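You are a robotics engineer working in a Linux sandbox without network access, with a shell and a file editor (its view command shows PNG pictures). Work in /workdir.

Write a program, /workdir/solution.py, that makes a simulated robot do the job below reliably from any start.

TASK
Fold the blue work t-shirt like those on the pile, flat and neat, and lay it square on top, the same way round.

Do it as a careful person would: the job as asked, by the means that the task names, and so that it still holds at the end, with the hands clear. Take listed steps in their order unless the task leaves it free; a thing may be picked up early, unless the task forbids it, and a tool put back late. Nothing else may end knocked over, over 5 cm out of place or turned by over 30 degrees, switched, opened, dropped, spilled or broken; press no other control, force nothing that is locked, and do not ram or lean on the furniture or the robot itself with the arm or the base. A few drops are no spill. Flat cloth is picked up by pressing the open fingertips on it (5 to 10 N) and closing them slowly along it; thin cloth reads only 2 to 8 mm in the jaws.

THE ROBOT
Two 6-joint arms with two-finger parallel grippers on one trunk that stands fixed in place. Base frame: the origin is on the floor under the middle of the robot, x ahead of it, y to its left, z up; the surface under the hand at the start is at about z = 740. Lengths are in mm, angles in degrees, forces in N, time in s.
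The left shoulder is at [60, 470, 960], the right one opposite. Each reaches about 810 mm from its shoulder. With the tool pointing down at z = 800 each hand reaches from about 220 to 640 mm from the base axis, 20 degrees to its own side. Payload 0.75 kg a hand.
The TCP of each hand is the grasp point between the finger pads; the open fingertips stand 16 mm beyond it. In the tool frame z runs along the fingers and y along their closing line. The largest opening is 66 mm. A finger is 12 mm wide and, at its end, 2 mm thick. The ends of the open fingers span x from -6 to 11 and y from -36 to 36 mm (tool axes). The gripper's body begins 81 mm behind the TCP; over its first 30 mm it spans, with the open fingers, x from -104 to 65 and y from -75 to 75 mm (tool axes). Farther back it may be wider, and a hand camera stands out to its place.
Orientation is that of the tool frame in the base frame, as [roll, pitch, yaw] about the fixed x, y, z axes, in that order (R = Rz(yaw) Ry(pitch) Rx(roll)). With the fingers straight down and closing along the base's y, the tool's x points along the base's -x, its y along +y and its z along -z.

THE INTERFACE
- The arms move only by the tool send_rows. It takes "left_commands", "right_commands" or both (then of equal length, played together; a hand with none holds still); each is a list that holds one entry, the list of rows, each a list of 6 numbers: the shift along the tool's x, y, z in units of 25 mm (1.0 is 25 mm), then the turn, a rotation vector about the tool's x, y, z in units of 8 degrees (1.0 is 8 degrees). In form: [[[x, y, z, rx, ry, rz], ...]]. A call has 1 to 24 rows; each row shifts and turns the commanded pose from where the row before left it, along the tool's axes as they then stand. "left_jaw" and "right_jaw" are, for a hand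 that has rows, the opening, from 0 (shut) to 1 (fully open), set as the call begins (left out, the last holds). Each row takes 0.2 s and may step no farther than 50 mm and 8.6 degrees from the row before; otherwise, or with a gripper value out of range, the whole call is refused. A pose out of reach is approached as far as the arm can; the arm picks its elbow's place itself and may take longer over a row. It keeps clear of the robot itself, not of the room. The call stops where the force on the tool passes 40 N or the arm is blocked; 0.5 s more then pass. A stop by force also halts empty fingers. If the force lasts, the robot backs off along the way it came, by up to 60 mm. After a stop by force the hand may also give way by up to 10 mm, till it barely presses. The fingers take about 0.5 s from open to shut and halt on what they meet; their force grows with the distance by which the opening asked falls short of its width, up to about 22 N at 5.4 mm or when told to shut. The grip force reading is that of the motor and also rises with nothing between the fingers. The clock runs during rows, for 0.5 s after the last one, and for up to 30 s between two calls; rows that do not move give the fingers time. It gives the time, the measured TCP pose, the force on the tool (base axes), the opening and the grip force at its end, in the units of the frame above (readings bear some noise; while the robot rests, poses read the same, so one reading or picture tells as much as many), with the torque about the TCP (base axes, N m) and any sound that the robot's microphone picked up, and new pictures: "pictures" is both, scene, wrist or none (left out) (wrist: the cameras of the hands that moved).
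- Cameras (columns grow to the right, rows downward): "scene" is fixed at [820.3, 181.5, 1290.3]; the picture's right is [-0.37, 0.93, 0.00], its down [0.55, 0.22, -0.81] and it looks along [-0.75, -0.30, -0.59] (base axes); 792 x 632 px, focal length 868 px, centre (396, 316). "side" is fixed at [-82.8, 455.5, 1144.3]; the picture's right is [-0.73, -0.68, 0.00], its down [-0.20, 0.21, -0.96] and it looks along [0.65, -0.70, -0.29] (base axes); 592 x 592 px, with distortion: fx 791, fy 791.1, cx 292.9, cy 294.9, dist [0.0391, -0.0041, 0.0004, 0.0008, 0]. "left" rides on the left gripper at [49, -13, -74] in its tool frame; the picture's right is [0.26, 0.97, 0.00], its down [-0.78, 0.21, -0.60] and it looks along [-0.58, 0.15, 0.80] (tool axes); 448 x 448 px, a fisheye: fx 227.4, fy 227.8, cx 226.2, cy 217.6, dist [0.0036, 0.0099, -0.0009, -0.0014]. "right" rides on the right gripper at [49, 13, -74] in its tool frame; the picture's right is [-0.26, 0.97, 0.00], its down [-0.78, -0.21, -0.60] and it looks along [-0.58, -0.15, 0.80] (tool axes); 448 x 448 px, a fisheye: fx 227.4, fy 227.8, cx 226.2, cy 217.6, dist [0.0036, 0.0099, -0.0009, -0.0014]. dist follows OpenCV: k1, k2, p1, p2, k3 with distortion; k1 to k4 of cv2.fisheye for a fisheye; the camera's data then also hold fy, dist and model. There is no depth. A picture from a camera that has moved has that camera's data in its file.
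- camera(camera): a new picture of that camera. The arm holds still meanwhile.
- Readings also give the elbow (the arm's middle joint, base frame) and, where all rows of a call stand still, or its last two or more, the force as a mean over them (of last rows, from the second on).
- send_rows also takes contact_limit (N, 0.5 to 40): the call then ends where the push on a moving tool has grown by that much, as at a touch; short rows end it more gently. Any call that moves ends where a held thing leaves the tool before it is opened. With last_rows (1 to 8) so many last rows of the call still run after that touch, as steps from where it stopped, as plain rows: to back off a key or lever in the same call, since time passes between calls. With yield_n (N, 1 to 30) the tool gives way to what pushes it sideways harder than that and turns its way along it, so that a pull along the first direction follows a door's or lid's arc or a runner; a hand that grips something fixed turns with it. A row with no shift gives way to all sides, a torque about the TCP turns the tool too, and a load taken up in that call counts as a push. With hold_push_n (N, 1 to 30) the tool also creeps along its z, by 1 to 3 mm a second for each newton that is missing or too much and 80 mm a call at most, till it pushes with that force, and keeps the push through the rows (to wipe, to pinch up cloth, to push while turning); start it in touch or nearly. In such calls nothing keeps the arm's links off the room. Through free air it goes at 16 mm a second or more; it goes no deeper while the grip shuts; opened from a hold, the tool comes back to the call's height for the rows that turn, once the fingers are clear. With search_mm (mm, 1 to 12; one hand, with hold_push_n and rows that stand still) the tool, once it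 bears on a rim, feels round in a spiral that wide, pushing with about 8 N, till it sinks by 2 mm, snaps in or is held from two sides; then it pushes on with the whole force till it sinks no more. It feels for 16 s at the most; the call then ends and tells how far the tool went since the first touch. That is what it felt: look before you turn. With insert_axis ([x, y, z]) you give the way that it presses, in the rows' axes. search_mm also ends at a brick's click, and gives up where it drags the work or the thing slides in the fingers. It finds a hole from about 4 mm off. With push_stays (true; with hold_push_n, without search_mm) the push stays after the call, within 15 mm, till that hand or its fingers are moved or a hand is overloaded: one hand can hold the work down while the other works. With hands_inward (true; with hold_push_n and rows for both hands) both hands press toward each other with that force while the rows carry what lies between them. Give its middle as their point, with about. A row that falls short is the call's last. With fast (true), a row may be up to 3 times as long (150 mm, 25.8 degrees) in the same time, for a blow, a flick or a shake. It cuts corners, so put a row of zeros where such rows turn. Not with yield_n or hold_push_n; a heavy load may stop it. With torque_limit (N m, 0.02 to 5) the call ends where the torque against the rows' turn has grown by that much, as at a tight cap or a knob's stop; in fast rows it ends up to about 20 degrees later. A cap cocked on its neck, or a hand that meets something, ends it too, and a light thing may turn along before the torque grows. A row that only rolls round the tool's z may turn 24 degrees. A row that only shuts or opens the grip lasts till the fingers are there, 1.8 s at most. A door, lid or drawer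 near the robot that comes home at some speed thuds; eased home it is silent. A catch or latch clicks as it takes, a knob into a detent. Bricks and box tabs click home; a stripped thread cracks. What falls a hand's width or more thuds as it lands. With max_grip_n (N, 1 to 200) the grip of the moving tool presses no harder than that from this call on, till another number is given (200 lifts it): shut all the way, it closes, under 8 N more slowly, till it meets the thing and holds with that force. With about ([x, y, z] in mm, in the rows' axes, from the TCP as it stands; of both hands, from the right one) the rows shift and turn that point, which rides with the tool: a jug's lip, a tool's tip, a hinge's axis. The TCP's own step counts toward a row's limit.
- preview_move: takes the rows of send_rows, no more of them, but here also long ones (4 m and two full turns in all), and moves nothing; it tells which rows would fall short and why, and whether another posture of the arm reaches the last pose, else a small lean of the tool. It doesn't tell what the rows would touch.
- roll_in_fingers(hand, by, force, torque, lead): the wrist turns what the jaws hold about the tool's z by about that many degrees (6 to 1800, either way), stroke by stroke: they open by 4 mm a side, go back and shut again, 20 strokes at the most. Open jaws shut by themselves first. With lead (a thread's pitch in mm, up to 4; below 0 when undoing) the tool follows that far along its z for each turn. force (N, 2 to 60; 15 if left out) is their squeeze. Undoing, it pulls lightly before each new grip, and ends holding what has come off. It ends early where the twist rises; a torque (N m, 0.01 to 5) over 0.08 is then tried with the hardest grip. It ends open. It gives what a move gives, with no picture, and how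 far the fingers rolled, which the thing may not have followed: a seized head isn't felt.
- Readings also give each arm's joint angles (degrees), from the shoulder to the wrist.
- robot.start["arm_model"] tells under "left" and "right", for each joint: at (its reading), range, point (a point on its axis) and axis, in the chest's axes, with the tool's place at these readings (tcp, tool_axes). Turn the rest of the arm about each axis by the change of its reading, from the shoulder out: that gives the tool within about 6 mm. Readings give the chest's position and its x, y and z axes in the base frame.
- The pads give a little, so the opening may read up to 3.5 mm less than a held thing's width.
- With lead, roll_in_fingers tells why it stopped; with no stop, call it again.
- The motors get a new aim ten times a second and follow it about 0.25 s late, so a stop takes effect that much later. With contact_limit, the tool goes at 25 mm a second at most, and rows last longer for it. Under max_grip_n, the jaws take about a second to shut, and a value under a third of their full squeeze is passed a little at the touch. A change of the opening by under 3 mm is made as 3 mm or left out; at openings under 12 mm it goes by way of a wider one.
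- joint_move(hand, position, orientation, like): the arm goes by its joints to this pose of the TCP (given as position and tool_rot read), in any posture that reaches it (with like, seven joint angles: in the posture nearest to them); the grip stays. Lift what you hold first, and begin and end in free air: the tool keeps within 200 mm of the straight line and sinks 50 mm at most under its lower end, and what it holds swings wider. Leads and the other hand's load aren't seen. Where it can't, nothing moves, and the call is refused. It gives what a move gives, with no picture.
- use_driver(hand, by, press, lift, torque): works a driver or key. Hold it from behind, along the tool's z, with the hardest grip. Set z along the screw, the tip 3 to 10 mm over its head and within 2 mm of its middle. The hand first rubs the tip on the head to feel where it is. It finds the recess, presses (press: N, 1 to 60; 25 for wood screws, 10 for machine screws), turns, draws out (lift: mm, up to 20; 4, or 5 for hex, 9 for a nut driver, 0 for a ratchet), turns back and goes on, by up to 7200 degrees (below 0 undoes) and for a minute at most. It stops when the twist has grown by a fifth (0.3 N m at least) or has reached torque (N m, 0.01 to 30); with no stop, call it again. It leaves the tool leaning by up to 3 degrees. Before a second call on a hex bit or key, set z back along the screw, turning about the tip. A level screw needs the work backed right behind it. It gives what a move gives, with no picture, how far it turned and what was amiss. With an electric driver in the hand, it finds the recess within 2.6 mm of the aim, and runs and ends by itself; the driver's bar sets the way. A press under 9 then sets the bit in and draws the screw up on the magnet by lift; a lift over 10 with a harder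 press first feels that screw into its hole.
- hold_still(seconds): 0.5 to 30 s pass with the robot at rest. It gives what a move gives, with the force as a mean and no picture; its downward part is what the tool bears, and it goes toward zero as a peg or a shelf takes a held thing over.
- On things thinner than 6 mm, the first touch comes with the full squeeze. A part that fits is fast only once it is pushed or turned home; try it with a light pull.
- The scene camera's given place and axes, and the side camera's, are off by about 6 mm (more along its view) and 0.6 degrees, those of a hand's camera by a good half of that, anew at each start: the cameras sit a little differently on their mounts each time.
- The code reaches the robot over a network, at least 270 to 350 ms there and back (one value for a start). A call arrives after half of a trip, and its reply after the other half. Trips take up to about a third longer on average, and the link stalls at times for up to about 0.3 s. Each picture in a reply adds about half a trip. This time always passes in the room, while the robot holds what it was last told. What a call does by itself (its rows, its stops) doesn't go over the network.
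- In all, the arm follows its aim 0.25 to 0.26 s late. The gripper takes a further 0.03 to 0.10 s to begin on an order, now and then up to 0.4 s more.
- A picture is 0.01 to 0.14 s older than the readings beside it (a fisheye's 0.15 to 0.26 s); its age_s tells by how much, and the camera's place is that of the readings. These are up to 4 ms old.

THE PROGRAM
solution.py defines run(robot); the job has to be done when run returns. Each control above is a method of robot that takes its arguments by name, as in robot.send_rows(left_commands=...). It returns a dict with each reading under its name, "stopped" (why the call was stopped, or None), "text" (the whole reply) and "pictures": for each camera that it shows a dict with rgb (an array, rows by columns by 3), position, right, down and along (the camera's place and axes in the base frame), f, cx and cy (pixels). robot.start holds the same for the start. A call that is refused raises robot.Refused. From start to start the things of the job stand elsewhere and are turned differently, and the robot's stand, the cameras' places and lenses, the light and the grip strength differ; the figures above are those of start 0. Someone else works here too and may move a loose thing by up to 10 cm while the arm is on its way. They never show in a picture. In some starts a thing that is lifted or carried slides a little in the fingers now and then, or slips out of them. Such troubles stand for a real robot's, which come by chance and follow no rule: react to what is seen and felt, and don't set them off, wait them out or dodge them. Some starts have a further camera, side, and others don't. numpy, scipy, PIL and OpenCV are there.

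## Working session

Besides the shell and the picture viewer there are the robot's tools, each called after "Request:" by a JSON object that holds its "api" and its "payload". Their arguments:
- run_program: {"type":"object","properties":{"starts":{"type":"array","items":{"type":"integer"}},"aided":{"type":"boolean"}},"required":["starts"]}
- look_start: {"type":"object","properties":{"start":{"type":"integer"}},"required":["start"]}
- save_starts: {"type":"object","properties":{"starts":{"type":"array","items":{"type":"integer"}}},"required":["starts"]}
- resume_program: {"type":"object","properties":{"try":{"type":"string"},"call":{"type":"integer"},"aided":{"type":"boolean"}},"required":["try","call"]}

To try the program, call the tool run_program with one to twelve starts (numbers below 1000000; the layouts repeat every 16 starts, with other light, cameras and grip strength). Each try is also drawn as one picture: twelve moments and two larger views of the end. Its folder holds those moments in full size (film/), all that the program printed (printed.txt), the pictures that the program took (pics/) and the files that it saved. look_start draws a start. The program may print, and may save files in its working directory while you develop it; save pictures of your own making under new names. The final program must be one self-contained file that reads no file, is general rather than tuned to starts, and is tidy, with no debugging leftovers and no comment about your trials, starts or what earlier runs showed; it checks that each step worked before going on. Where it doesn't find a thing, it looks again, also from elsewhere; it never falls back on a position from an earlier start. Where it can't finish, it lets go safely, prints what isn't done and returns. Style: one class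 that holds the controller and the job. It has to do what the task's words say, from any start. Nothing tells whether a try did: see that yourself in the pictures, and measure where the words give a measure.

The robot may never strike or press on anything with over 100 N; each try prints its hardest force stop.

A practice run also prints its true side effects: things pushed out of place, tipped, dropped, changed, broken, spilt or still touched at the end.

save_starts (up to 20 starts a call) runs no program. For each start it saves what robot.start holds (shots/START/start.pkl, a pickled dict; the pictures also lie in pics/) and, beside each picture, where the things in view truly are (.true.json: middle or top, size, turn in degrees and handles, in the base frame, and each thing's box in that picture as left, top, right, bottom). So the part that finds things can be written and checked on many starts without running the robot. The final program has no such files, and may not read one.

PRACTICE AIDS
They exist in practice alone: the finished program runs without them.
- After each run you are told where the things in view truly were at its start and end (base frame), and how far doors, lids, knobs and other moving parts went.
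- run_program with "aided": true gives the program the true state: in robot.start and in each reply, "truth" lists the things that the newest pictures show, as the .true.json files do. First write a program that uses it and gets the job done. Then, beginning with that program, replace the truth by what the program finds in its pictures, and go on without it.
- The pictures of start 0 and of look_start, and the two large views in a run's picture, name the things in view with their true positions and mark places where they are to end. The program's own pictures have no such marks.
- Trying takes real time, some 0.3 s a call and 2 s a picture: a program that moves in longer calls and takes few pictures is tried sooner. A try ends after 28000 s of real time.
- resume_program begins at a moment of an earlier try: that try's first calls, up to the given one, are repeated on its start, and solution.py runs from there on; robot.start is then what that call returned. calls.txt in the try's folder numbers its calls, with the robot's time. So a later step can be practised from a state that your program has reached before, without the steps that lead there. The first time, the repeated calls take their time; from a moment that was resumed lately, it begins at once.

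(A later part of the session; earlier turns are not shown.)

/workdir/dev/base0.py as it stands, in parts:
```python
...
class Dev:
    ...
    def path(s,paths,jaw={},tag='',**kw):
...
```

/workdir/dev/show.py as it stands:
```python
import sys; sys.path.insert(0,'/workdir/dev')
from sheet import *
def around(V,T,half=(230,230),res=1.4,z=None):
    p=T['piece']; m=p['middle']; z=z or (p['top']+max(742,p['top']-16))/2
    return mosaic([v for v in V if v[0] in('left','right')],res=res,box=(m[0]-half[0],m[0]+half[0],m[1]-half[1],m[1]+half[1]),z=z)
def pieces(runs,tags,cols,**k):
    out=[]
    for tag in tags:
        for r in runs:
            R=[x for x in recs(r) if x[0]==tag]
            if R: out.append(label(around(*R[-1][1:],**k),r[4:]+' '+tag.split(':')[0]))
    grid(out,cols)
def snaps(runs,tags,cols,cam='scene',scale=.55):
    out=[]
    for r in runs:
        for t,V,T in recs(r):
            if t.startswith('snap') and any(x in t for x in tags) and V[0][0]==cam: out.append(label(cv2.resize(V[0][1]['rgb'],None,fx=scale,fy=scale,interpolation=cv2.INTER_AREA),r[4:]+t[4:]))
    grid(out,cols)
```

View /workdir/tmp/o1.jpg

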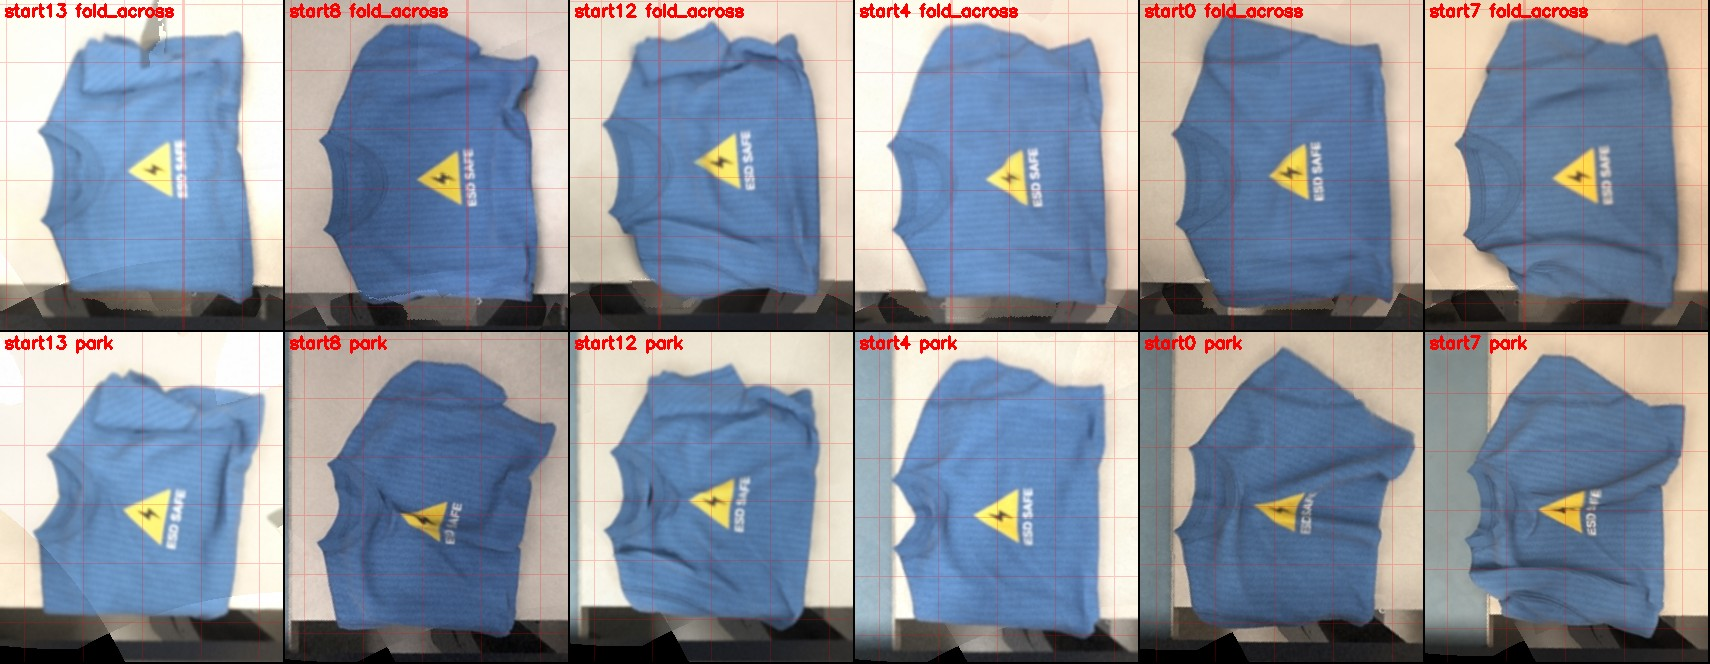

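View /workdir/tmp/o.jpg

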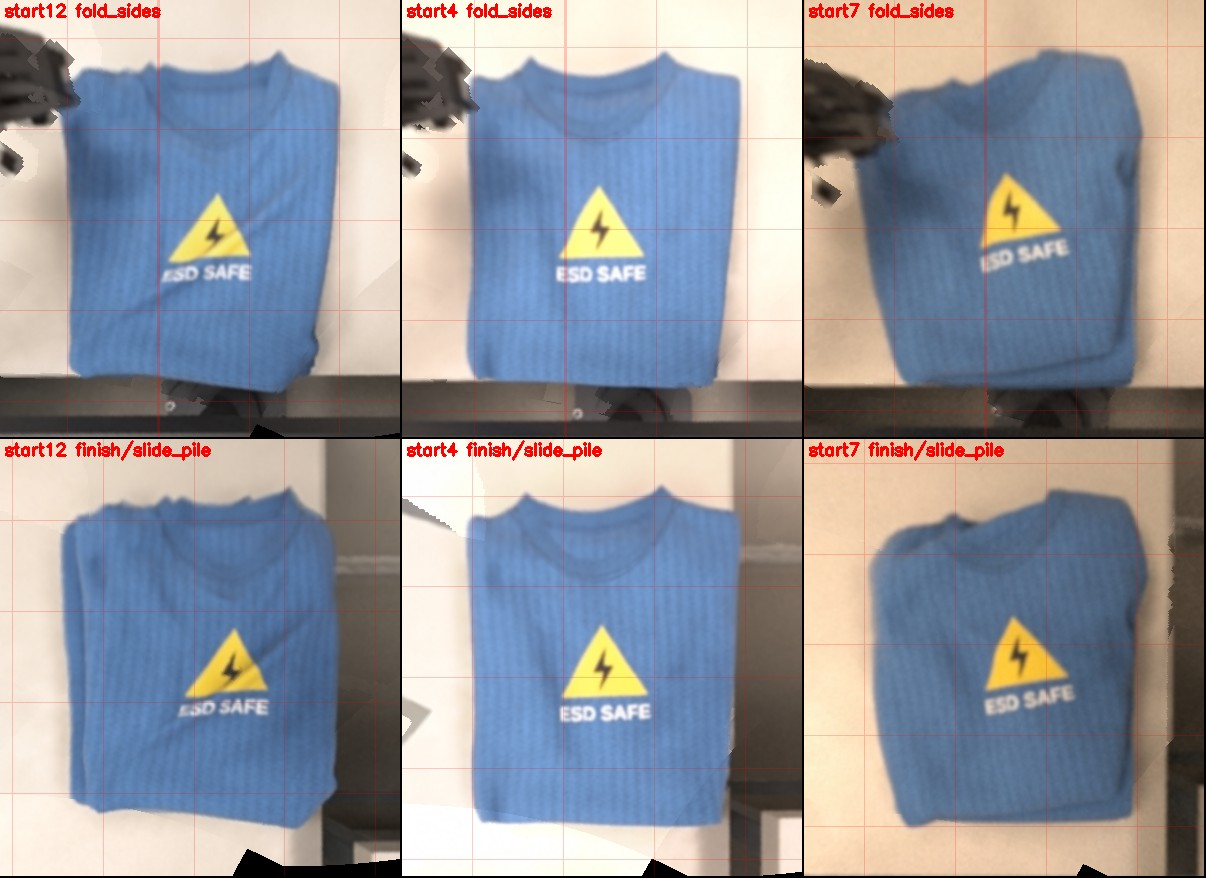

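```bash
cd /workdir; for s in 5 1 12 4 7 0 13 8; do echo == $s; grep -a "^fold_across  \|TEXT right\|TEXT left" runs/016_start$s/log.txt | head -6| cut -c26-200;  grep -a "^fold_across/pinch" runs/016_start$s/log.txt | tail -2 | cut -c26-200; done; grep -a "^fold_sides  \|^fold_sides/release" runs/016_start{4,12,7}/log.txt | cut -c10-220; python3 -c "
import sys; sys.path.insert(0,'dev')
from show import *
snaps(['016_start12','016_start4','016_start13','016_start8'],['across hung','across laid','drawn'],6,cam='side',scale=.48)
"
```

```text
== 5
#16 t=41.4 l tip=[ 260.2  113.2 1114.5] err=[-1.8 -1.8 -3.8] lean=28 F=[ 1.  -7.1  3. ] w=4.7 g=22.3 q=[ -4.  86. -18.  78.  45.] 
#16 t=41.4 r tip=[ 562.    97.7 1110.5] err=[-14.7 -17.3  -7.8] lean=79 F=[-5.  -9.4  0.3] w=4.0 g=21.8 q=[ 46.  40. -56.  24. 106.] 
reach, approached as far as the arm can: row 21 (row 21: the arm would meet the robot's body; short by 10.0 mm and 5.0 degrees)
#19 t=47.7 l tip=[ 267.3 -208.5  785.4] err=[0. 0. 0.] lean=45 F=[-1.7 11.4  3.3] w=4.7 g=22.2 q=[ 61.  50. -35.  30.  84.] 
#19 t=47.7 r tip=[ 573.6 -217.9  764.6] err=[0. 0. 0.] lean=9 F=[12.   6.9 -4.6] w=4.0 g=22.4 q=[52. 62. -9. 58. 33.] 
#15 t=36.4 l tip=[ 308.7 -135.1  741.7] err=[ 3.4 -3.6  9.9] lean=29 F=[-0.3  2.   6.9] w=5.0 g=22.2 q=[ 66.  43. -24.  53.  61.] 
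#15 t=36.4 r tip=[ 553.9 -137.   741.8] err=[ 7.   3.5 11.3] lean=11 F=[-0.7 -0.9  7.9] w=4.0 g=22.1 q=[ 58.  54. -11.  58.  42.] 
== 1
#15 t=41.2 l tip=[ 263.3  113.  1110. ] err=[ 1.3 -2.  -2.9] lean=28 F=[ 2.2 -7.7  3.8] w=3.6 g=27.2 q=[ -4.  86. -19.  80.  48.] 
#15 t=41.2 r tip=[ 575.7   95.2 1100.9] err=[-17.  -19.8 -12. ] lean=80 F=[-6.7 -9.9 -0.7] w=3.2 g=32.8 q=[ 46.  41. -51.  20.  93.] 
reach, approached as far as the arm can: row 21 (row 21: the arm would meet the robot's body; short by 7.0 mm and 4.0 degrees)
#18 t=47.8 l tip=[ 272.6 -205.8  791.6] err=[0. 0. 0.] lean=43 F=[-1.7  9.6  6. ] w=3.4 g=27.2 q=[ 62.  48. -32.  38.  81.] 
#18 t=47.8 r tip=[ 588.7 -208.9  766.7] err=[0. 0. 0.] lean=9 F=[13.8  8.4 -4.1] w=3.2 g=33.2 q=[56. 53. -8. 65. 25.] 
#14 t=36.2 l tip=[ 318.  -131.1  742.4] err=[ 4.3 -3.7  8. ] lean=29 F=[-2.2  9.8  6.8] w=3.6 g=27.6 q=[ 65.  43. -25.  56.  63.] 
#14 t=36.2 r tip=[ 562.9 -129.8  743.4] err=[ 4.5  4.7 10. ] lean=11 F=[-2.1 -1.   7.8] w=3.2 g=33.5 q=[ 61.  48. -10.  64.  34.] 
== 12
#15 t=39.2 l tip=[ 259.3  113.4 1112.5] err=[-2.7 -1.6 -3.5] lean=10 F=[ 3.4 -8.1  3.4] w=3.6 g=25.7 q=[  8.  67.  -9. 101.  62.] 
#15 t=39.2 r tip=[ 561.8  107.5 1113.5] err=[-7.3 -7.5 -2.5] lean=82 F=[-0.9 -0.4  0.9] w=4.2 g=24.2 q=[ 46.  41. -49.  19.  67.] 
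#18 t=46.1 l tip=[ 262.8 -235.9  758.9] err=[0.8 0.1 0.9] lean=50 F=[-4.5  8.8  4.3] w=3.6 g=25.3 q=[66. 50. 17. 15. 62.] 
#18 t=46.1 r tip=[ 571.8 -231.5  764.1] err=[2.7 4.5 6.1] lean=34 F=[0.7 2.1 2.7] w=3.9 g=23.5 q=[39. 96. -6. 13.  7.] 
#14 t=34.7 l tip=[313.   10.5 742.7] err=[ 3.  -3.8  8.7] lean=11 F=[-3.   6.3  8.9] w=3.9 g=25.7 q=[ 46.  79. -12.  51.  71.] 
#14 t=34.7 r tip=[551.2  14.  744.1] err=[5.2 0.8 8.8] lean=35 F=[-3.8 -5.   5.5] w=4.2 g=24.3 q=[ 66.  44. -20.  42.  36.] 
== 4
#16 t=40.9 l tip=[ 261.   111.4 1109.3] err=[-1.  -3.6 -5. ] lean=10 F=[ 2.9 -8.2  3.9] w=3.8 g=33.1 q=[  9.  65. -11. 105.  65.] 
#16 t=40.9 r tip=[ 552.3   90.  1103.8] err=[-23.5 -25.  -10.5] lean=80 F=[-4.9 -7.4 -0.1] w=3.8 g=32.8 q=[ 46.  41. -72.  37. 109.] 
#19 t=47.9 l tip=[ 264.  -233.4  756. ] err=[ 2.  1. -2.] lean=52 F=[-4.   8.7  3.9] w=3.8 g=33.1 q=[66. 51. 34. 17. 45.] 
#19 t=47.9 r tip=[ 578.2 -228.7  764.1] err=[2.4 5.6 6.1] lean=30 F=[1.  2.  2.4] w=3.8 g=33.1 q=[ 42.  89. -34.  27.  47.] 
#15 t=35.9 l tip=[322.3 -37.3 738.7] err=[ 4.7 -3.7  8.7] lean=11 F=[-4.   7.3  7.6] w=3.9 g=33.6 q=[ 56.  59. -13.  64.  73.] 
#15 t=35.9 r tip=[566.  -36.4 744.2] err=[ 5.7  4.3 12.5] lean=31 F=[-0.5 -0.8  8. ] w=4.0 g=33.1 q=[ 66.  44. -31.  52.  54.] 
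== 7
#15 t=41.8 l tip=[ 261.4  113.1 1108. ] err=[-0.6 -1.9 -5.4] lean=14 F=[ 3.3 -8.7  3.9] w=5.1 g=4.9 q=[  7.  69. -10.  99.  61.] 
#15 t=41.8 r tip=[ 562.    96.1 1110.8] err=[-15.3 -18.9  -2.5] lean=81 F=[-1.4 -1.5  2. ] w=3.4 g=18.9 q=[ 45.  42. -64.  26. 110.] 
#18 t=48.5 l tip=[ 264.8 -231.9  758.4] err=[2.8 1.4 0.4] lean=51 F=[-2.8 10.6  4.7] w=4.9 g=4.5 q=[65. 52. -6. 13. 85.] 
#18 t=48.5 r tip=[ 574.9 -229.5  750.9] err=[-2.4  3.8 -7.1] lean=17 F=[ 5.8  4.4 -1.1] w=3.2 g=18.8 q=[ 47.  76. -14.  43.  36.] 
 reach, approached as far as the arm can: row 3 (row 3: the arm would meet the robot's body; short by 11.0 mm and 0.0 degrees)
 reach, approached as far as the arm can: row 1 (row 1: the arm would meet the robot's body; short by 4.0 mm and 0.0 degrees)
#14 t=36.8 l tip=[316.3 -83.3 744.2] err=[ 3.9 -4.3  8.8] lean=15 F=[-0.3 -0.2  6.3] w=5.3 g=5.5 q=[ 65.  40. -11.  70.  70.] 
#14 t=36.8 r tip=[559.3 -80.  743.2] err=[ 5.5  3.2 10.8] lean=19 F=[-7.1 -6.   7.8] w=3.6 g=19.5 q=[ 64.  44. -17.  60.  48.] 
== 0
#16 t=40.4 l tip=[ 262.2  112.2 1113.5] err=[ 0.2 -2.8 -4.1] lean=10 F=[ 4.3 -8.5  3.7] w=3.4 g=22.1 q=[  9.  65. -12. 105.  59.] 
#16 t=40.4 r tip=[ 556.1   88.8 1108.4] err=[-22.3 -26.2  -9.2] lean=81 F=[3.  2.7 0.6] w=3.6 g=19.4 q=[ 45.  41. -70.  32. 109.] 
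#19 t=47.4 l tip=[ 263.5 -237.2  756.5] err=[ 1.5  0.4 -1.5] lean=52 F=[-4.7  9.7  5. ] w=3.4 g=22.5 q=[67. 50. 31. 16. 42.] 
#19 t=47.4 r tip=[ 576.7 -232.4  755.3] err=[-1.8  5.1 -2.7] lean=26 F=[ 4.5  3.5 -0.8] w=3.6 g=19.2 q=[ 43.  85. -23.  29.  40.] 
#15 t=35.4 l tip=[316.6 -42.8 739.6] err=[ 5.4 -2.9  9.2] lean=11 F=[-0.4  1.2  8.3] w=3.4 g=22.2 q=[ 56.  58. -14.  64.  68.] 
#15 t=35.4 r tip=[562.5 -41.4 739.7] err=[5.6 3.8 8.8] lean=27 F=[5.7 7.  7.8] w=3.9 g=19.7 q=[ 66.  42. -24.  52.  52.] 
== 13
#16 t=40.5 l tip=[ 581.2  248.2 1099.2] err=[  3.7  -1.8 -14.9] lean=26 F=[ 5.6 -3.1 -0.9] w=4.0 g=33.4 q=[ 29.  41. -12.  88.  27.] 
#16 t=40.5 r tip=[ 263.8  248.  1109.9] err=[ 1.8 -2.  -4.2] lean=74 F=[ -4.6 -10.9  -2.2] w=5.1 g=24.3 q=[41. 45. 17. 19. 70.] 
#19 t=47.3 r tip=[264.4 -93.1 764. ] err=[2.4 6.  6. ] lean=11 F=[-0.7  1.4  2.1] w=4.4 g=22.3 q=[ 30. 106. -18.  38.  81.] 
#19 t=47.3 l tip=[555.2 -70.8 768.6] err=[-22.3  28.3  10.6] lean=55 F=[ 0.1 -0.7  1.8] w=4.0 g=33.7 q=[ 67.  48. -62.  27. 110.] 
#15 t=35.8 r tip=[314.1  64.  740.5] err=[3.4 6.2 9.7] lean=11 F=[ 2.1  7.3 10.3] w=5.5 g=25.1 q=[ 61.  49. -14.  63.  76.] 
#15 t=35.8 l tip=[559.2  56.5 745.1] err=[ 6.5 -3.1 10.4] lean=25 F=[ 2.8 -2.9  7.2] w=4.0 g=32.7 q=[ 64.  44. -22.  57.  55.] 
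== 8
#15 t=41.4 l tip=[ 569.2  249.3 1101.1] err=[  2.   -0.7 -12.7] lean=29 F=[10.6 -5.1  3.9] w=3.6 g=20.0 q=[22. 54. -8. 78. 12.] 
#15 t=41.4 r tip=[ 264.6  250.8 1108.6] err=[ 2.6  0.8 -5.2] lean=74 F=[ -4.4 -10.3  -1.5] w=4.8 g=23.0 q=[42. 43. 18. 21. 65.] 
#18 t=47.8 r tip=[266.  -94.9 764.2] err=[4.  3.9 6.2] lean=11 F=[1.1 2.3 1.5] w=4.4 g=23.1 q=[ 30. 106. -16.  40.  76.] 
#18 t=47.8 l tip=[551.1 -75.6 770.6] err=[-16.1  23.2  12.6] lean=56 F=[ 1.1 -0.8  2.5] w=3.6 g=20.5 q=[ 67.  48. -63.  26.  95.] 
#14 t=36.7 r tip=[313.4  19.2 745.7] err=[7.4 3.8 9.6] lean=11 F=[-0.1 -0.4  8.9] w=5.2 g=23.0 q=[ 51.  68. -14.  56.  71.] 
#14 t=36.7 l tip=[548.1   9.9 745. ] err=[ 4.6 -4.3  9.1] lean=31 F=[-4.2  4.3  7. ] w=8.0 g=2.8 q=[ 65.  44. -25.  49.  48.] 
start4/log.txt:fold_sides               #64 t=154.9 l tip=[ 501.3   29.5 1256.8] err=[-2.4 -0.4 -3.2] lean=70 F=[-8.3  5.2 -7.2] w=7.0 g=25.8 q=[20. 48. 34. 53. 48.] 
start4/log.txt:fold_sides               #64 t=154.9 r tip=[ 249.8   31.5 1261.2] err=[-1.4 -0.2 -1.7] lean=53 F=[-1.3 -8.5 -7. ] w=5.2 g=26.8 q=[ 10.  51. -20.  71.  84.] 
start4/log.txt:fold_sides               #67 t=160.1 l tip=[ 498.2 -172.2 1049.1] err=[-4.1  7.8 -5.8] lean=78 F=[-8.1  7.2 -0.1] w=7.0 g=25.8 q=[50. 41. 44. 17. 38.] 
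start4/log.txt:fold_sides               #67 t=160.1 r tip=[ 250.  -175.9 1056.6] err=[ 0.3  2.3 -1.3] lean=25 F=[2.9 5.  1.3] w=5.1 g=26.0 q=[ -9. 102. -29.  83.  73.] 
start4/log.txt:fold_sides               #70 t=166.2 l tip=[499.7  69.9 790.6] err=[-4.4 -8.7 -2.7] lean=25 F=[  6.4 -10.1   1.6] w=6.9 g=25.6 q=[ 47.  68. -25.  53.  63.] 
start4/log.txt:fold_sides               #70 t=166.2 r tip=[259.1  77.6 797.7] err=[ 7.6 -2.7  1.3] lean=26 F=[ -1.5 -13.2   2.7] w=5.2 g=26.3 q=[ 54.  55. -32.  71.  88.] 
start4/log.txt:fold_sides/release       #73 t=173.2 l tip=[501.7  76.3 788.7] err=[-2.4 -2.3 -4.7] lean=25 F=[ 3.1 -4.3 -0.2] w=19.9 g=0.7 q=[ 47.  68. -25.  53.  63.] 
start4/log.txt:fold_sides/release       #73 t=173.2 r tip=[257.5  79.8 796.1] err=[ 6.  -0.6 -0.3] lean=26 F=[-0.6 -8.4  1.1] w=20.2 g=0.1 q=[ 54.  55. -32.  72.  88.] 
start4/log.txt:fold_sides/release       #74 t=174.9 l tip=[500.8  92.5 848.5] err=[ -3.3   1.9 -14.8] lean=24 F=[ 0.5 -0.5 -4.1] w=19.9 g=0.1 q=[ 40.  69. -23.  59.  58.] 
start4/log.txt:fold_sides/release       #74 t=174.9 r tip=[255.5  88.8 847.1] err=[  3.9  -3.5 -19.2] lean=26 F=[ 0.3  0.8 -3.8] w=20.2 g=0.0 q=[ 55.  44. -30.  83.  82.] 
start12/log.txt:fold_sides               #72 t=183.3 l tip=[ 493.9   29.7 1262.2] err=[-3.4 -0.5 -4.1] lean=70 F=[-8.5  4.7 -6.2] w=6.2 g=27.3 q=[18. 51. 34. 48. 46.] 
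start12/log.txt:fold_sides               #72 t=183.3 r tip=[ 254.8   30.1 1257.1] err=[ 3.3  3.4 -7.3] lean=52 F=[ 0.3 -2.5 -3.5] w=3.4 g=26.9 q=[  9.  52. -10.  70.  78.] 
start12/log.txt:fold_sides               #75 t=188.5 l tip=[ 494.1 -174.8 1060.8] err=[-6.1  5.1 -0.6] lean=77 F=[-2.6  1.4  1. ] w=6.2 g=27.2 q=[50. 39. 39. 17. 42.] 
start12/log.txt:fold_sides               #75 t=188.5 r tip=[ 255.3 -178.3 1058.7] err=[ 0.8  5.  -0.7] lean=25 F=[1.2 5.  2.7] w=3.4 g=26.5 q=[-10. 101. -21.  81.  67.] 
start12/log.txt:fold_sides               #78 t=194.6 l tip=[491.5  68.9 793.9] err=[ -5.2 -12.3  -3.4] lean=25 F=[ 5.7 -9.9  2.3] w=5.6 g=25.1 q=[ 46.  71. -24.  48.  63.] 
start12/log.txt:fold_sides               #78 t=194.6 r tip=[259.4  74.5 796.4] err=[ 8.5 -3.3  1. ] lean=26 F=[ -0.6 -12.3   1.3] w=3.4 g=26.5 q=[ 52.  58. -24.  69.  84.] 
start12/log.txt:fold_sides/release       #81 t=197.8 l tip=[491.5  67.8 795.4] err=[ -5.1 -13.3  -1.9] lean=25 F=[ 2.7 -3.5  1.1] w=19.6 g=0.0 q=[ 46.  71. -24.  48.  63.] 
start12/log.txt:fold_sides/release       #81 t=197.8 r tip=[256.6  76.4 795.8] err=[ 5.8 -1.3  0.4] lean=26 F=[-0.5 -8.   1.8] w=19.3 g=0.0 q=[ 52.  57. -24.  69.  84.] 
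start12/log.txt:fold_sides/release       #82 t=199.5 l tip=[492.4  93.6 852.3] err=[ -4.1   0.5 -14.9] lean=24 F=[ 1.  -1.6 -3.6] w=19.6 g=0.0 q=[ 38.  73. -22.  55.  57.] 
start12/log.txt:fold_sides/release       #82 t=199.5 r tip=[254.1  85.3 846.5] err=[  3.4  -4.4 -18.8] lean=25 F=[ 0.2  0.5 -3.7] w=19.3 g=0.1 q=[ 53.  46. -23.  80.  78.] 
start7/log.txt:fold_sides               #65 t=161.8 l tip=[ 484.3   47.3 1248.5] err=[  1.2   0.5 -18.2] lean=64 F=[-8.6  4.4 -6.6] w=7.5 g=18.5 q=[17. 51. 34. 56. 44.] 
start7/log.txt:fold_sides               #65 t=161.8 r tip=[ 257.    44.7 1261.5] err=[ 2.7 -2.9 -3.7] lean=54 F=[-1.7 -8.2 -7.5] w=2.1 g=23.1 q=[ 12.  49. -15.  67.  84.] 
start7/log.txt:fold_sides               #68 t=167.0 l tip=[ 482.4 -160.9 1038.8] err=[  0.1   2.4 -22.9] lean=73 F=[-8.2  7.2 -0.2] w=7.5 g=18.8 q=[46. 48. 48. 19. 33.] 
start7/log.txt:fold_sides               #68 t=167.0 r tip=[ 252.6 -160.8 1054.8] err=[-1.   1.6 -5.5] lean=25 F=[2.2 5.7 2.2] w=2.0 g=23.4 q=[ -5.  98. -26.  82.  73.] 
start7/log.txt:fold_sides               #71 t=172.8 l tip=[478.4  76.9 793.1] err=[-4.8 -6.2 -7.1] lean=24 F=[  5.6 -10.2   5.5] w=7.8 g=18.9 q=[ 43.  75. -20.  47.  59.] 
start7/log.txt:fold_sides               #71 t=172.8 r tip=[255.8  80.2 796.8] err=[ 1.3 -3.7 -2.1] lean=25 F=[ -0.9 -12.7   1.5] w=2.0 g=23.0 q=[ 55.  53. -29.  71.  87.] 
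start7/log.txt:fold_sides/release       #74 t=175.0 l tip=[480.6  83.4 790.7] err=[-2.6  0.3 -9.5] lean=23 F=[ 2.9 -5.7  4.2] w=20.3 g=1.1 q=[ 43.  76. -20.  47.  59.] 
start7/log.txt:fold_sides/release       #74 t=175.0 r tip=[254.4  81.9 796.5] err=[ 0.  -2.  -2.4] lean=25 F=[1.4 1.5 1.2] w=20.0 g=0.0 q=[ 55.  53. -29.  71.  87.] 
start7/log.txt:fold_sides/release       #75 t=176.6 l tip=[480.7 105.  841.4] err=[ -2.5   9.8 -28.9] lean=22 F=[ 0.9 -0.4 -3.8] w=19.8 g=0.1 q=[ 37.  76. -18.  55.  54.] 
start7/log.txt:fold_sides/release       #75 t=176.6 r tip=[252.8  93.4 845.4] err=[ -1.7  -2.5 -23.4] lean=25 F=[ 0.5  2.7 -3.4] w=20.0 g=0.1 q=[ 56.  40. -27.  82.  82.] 
```

View /workdir/tmp/o.jpg

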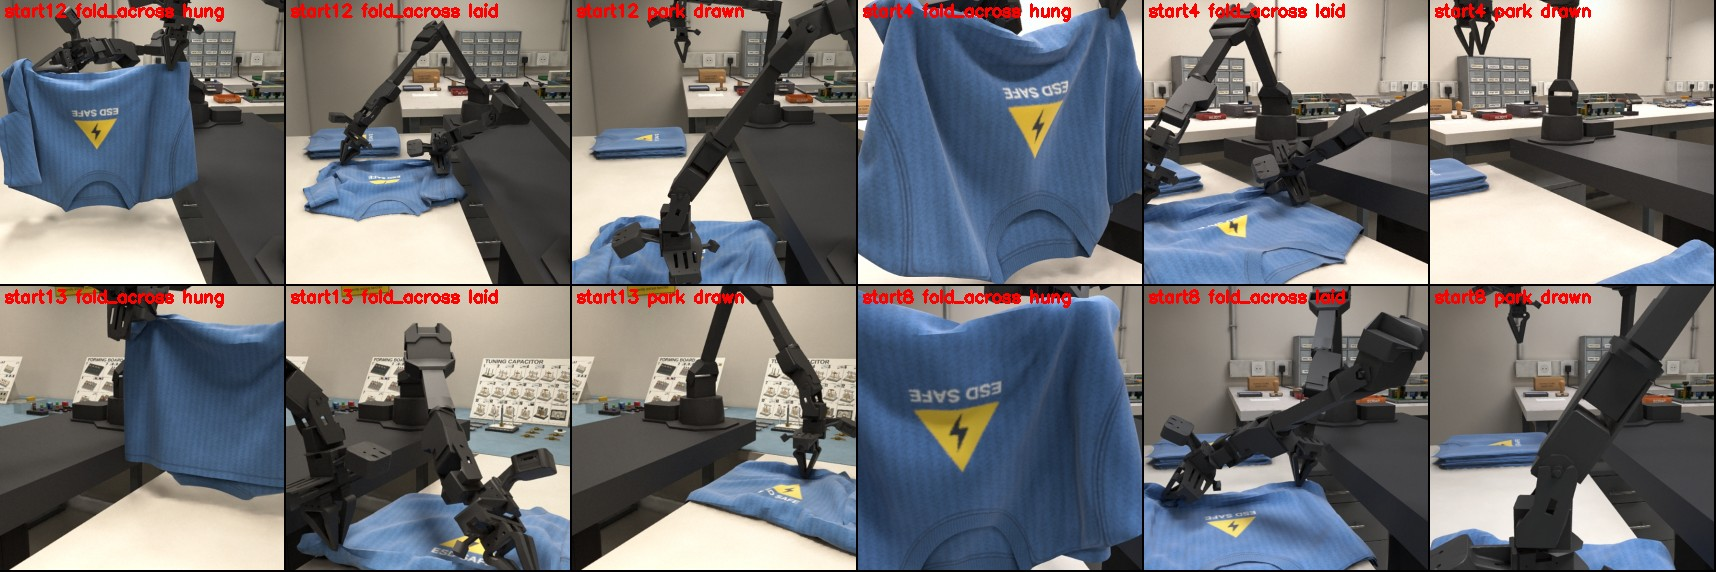

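```bash
cd /workdir; grep -a -B3 -A4 "stopped in row 13" runs/016_start7/log.txt | cut -c1-420; grep -a "^STATE fold_sides" runs/016_start7/log.txt | grep -o "'level': {[^}]*}"; for s in 4 12 7; do grep -a "push_pile.* l tip" runs/016_start$s/log.txt | sed -n '/t=\(1[6-9].\|2[01].\)/p' | head -4 | cut -c20-200; grep -a "^fold_sides/pinch" runs/016_start$s/log.txt | tail -4 | cut -c20-200; done
```

```text
slide_pile/push_pile     #78 t=186.6 l tip=[398.5 147.9 864.3] err=[ -0.4   5.4 -18.8] lean=16 F=[ 6.4 -5.  -2.1] w=66.0 g=0.1 q=[ 22.  96.  20.  54. -64.] 
slide_pile/push_pile     #78 t=186.6 r tip=[ 381.2 -379.  1070.1] err=[ 1.2  1.  -9.9] lean=2 F=[7.  1.9 3.9] w=66.0 g=0.0 q=[-3. 89. -2. 96. 14.] 
slide_pile/push_pile     #79 t=188.5 l tip=[399.8 147.5 747.8] err=[ 0.8  5.  -5.3] lean=17 F=[ 0.9 -0.6  2.4] w=66.0 g=0.0 q=[ 35. 101.  27.  36. -74.] 
   TEXT stops so far: 1, the hardest at 40 N | stopped in row 13 (left hand): the force on the tool passed its limit at 40 N (the readings are from after the stop); the commanded pose is now the measured one
slide_pile/push_pile     #80 t=191.8 l tip=[405.5   0.6 741.9] err=[0. 0. 0.] lean=17 F=[  7.7 -10.4  -0.3] w=66.0 g=0.1 q=[ 51.  69.  15.  47. -39.] stopped in row 13 (left hand): the force on the tool passed its limit at 40 N (the readings are from after the stop); the commanded pose is now the measured one
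   TEXT stops so far: 1, the hardest at 40 N
slide_pile/push_pile     #81 t=194.2 l tip=[385.4 -42.8 866.7] err=[ -1.8   4.9 -16.4] lean=16 F=[ 1.6 -1.4 -5.1] w=66.0 g=0.1 q=[ 47.  52.  11.  68. -30.] 
NOTE pushed {'hand': 'left', 'last': (13, 36), 'lever': 5, 'bow': 11, 'expect': array([ 423.6, -233.4]), 'angle': np.float64(9.6)}
   TEXT stops so far: 1, the hardest at 40 N
'level': {'left': 0.10066571395532264, 'right': -1.3032046077504447}
e     #77 t=184.8 l tip=[389.4 136.5 873.7] err=[ 1.4 -1.9 -4.8] lean=18 F=[ 6.  -5.7 -2.5] w=65.7 g=0.0 q=[ 20.  96.  16.  56. -58.] 
e     #78 t=186.6 l tip=[390.8 133.9 756.9] err=[ 2.8 -4.5  8.4] lean=18 F=[ 1.7 -0.7  3. ] w=65.7 g=0.1 q=[ 34. 101.  23.  39. -68.] 
e     #79 t=190.7 l tip=[385.3 -98.4 750.3] err=[4.4 2.7 1.8] lean=19 F=[-7.9 14.1  3.1] w=65.7 g=0.1 q=[ 65.  40.   2.  60. -12.] 
e     #80 t=192.9 l tip=[364.2 -56.9 860.1] err=[ -2.5   1.5 -18.3] lean=16 F=[ 0.4 -1.7 -3.6] w=65.7 g=0.0 q=[ 46.  54.   3.  67. -13.] 
      #61 t=142.4 l tip=[276.2 395.6 745.6] err=[ 5.8 -6.5  5.5] lean=24 F=[-0.3 -3.5 15.9] w=66.0 g=0.0 q=[ 19. 139. -34.  43. 155.] 
      #61 t=142.4 r tip=[267.5 157.9 744.9] err=[ 7.3  4.4 10.1] lean=26 F=[-0.5 -0.5  5.9] w=65.8 g=0.0 q=[ 62.  49.   5.  47. -25.] 
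      #62 t=145.5 l tip=[275.  396.7 745. ] err=[ 4.6 -5.5  4.9] lean=24 F=[-0.7 -1.5 13.3] w=7.9 g=24.5 q=[ 19. 139. -34.  43. 155.] 
      #62 t=145.5 r tip=[265.7 158.8 744.6] err=[5.5 5.3 9.7] lean=26 F=[ -4.  -10.    6.4] w=6.1 g=30.2 q=[ 62.  49.   5.  47. -25.] 
e     #85 t=209.4 l tip=[370.  135.2 876.3] err=[ 0.1 -3.2 -6. ] lean=18 F=[ 5.6 -4.4 -2.3] w=65.8 g=0.1 q=[ 17. 102.  18.  50. -59.] 
e     #86 t=211.4 l tip=[369.5 138.2 754.8] err=[-0.4 -0.2  2.5] lean=19 F=[0.2 0.  2.8] w=65.8 g=0.1 q=[ 31. 108.  27.  31. -72.] 
e     #87 t=215.6 l tip=[ 373.8 -108.3  751.8] err=[ 5.   3.4 -0.5] lean=20 F=[-6.3 13.1  3.5] w=65.8 g=0.0 q=[64. 41.  2. 54. -5.] 
e     #88 t=217.9 l tip=[348.9 -69.  862.3] err=[ -0.9   1.9 -19.9] lean=16 F=[ 0.7 -0.7 -3.9] w=65.8 g=0.1 q=[46. 54.  1. 63. -5.] 
      #69 t=169.7 l tip=[276.5 401.7 747.9] err=[ 3.7 -6.   4.1] lean=24 F=[ 0.4 -2.7 11.6] w=65.5 g=0.0 q=[ 18. 142. -35.  38. 151.] 
      #69 t=169.7 r tip=[256.9 170.4 754.7] err=[ 9.2  5.2 12.8] lean=26 F=[ 0.6 -3.5  8. ] w=65.8 g=0.1 q=[ 63.  44.  10.  49. -21.] 
      #70 t=173.1 l tip=[276.7 402.7 747.8] err=[ 3.9 -5.   4. ] lean=24 F=[ 2.1 -2.1 13.4] w=8.7 g=21.5 q=[ 18. 142. -35.  38. 151.] 
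      #70 t=173.1 r tip=[259.6 166.  745.5] err=[12.   0.8  3.6] lean=25 F=[-0.7 -3.6  3. ] w=3.6 g=27.1 q=[ 64.  45.  10.  48. -21.] 
e     #78 t=186.6 l tip=[398.5 147.9 864.3] err=[ -0.4   5.4 -18.8] lean=16 F=[ 6.4 -5.  -2.1] w=66.0 g=0.1 q=[ 22.  96.  20.  54. -64.] 
e     #79 t=188.5 l tip=[399.8 147.5 747.8] err=[ 0.8  5.  -5.3] lean=17 F=[ 0.9 -0.6  2.4] w=66.0 g=0.0 q=[ 35. 101.  27.  36. -74.] 
e     #80 t=191.8 l tip=[405.5   0.6 741.9] err=[0. 0. 0.] lean=17 F=[  7.7 -10.4  -0.3] w=66.0 g=0.1 q=[ 51.  69.  15.  47. -39.] stopped in row 13 (left hand): the force on the to
e     #81 t=194.2 l tip=[385.4 -42.8 866.7] err=[ -1.8   4.9 -16.4] lean=16 F=[ 1.6 -1.4 -5.1] w=66.0 g=0.1 q=[ 47.  52.  11.  68. -30.] 
      #62 t=146.1 l tip=[273.5 377.8 749.4] err=[0. 0. 0.] lean=24 F=[ 0.  -2.4 14. ] w=65.9 g=0.1 q=[ 19. 138. -27.  42. 150.] 
      #62 t=146.1 r tip=[259.8 162.  757. ] err=[0. 0. 0.] lean=25 F=[0.3 1.  2.8] w=66.0 g=0.1 q=[ 61.  48.   5.  47. -20.] 
      #63 t=152.1 l tip=[273.5 379.2 749.1] err=[ 0.   1.4 -0.3] lean=24 F=[ 1.2 -1.2 10.5] w=8.3 g=19.9 q=[ 19. 138. -28.  42. 150.] 
      #63 t=152.1 r tip=[258.1 161.5 753.6] err=[-1.7 -0.5 -3.4] lean=25 F=[-1.4 -5.9  1.3] w=3.6 g=2.4 q=[ 62.  48.   5.  47. -20.] 
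```

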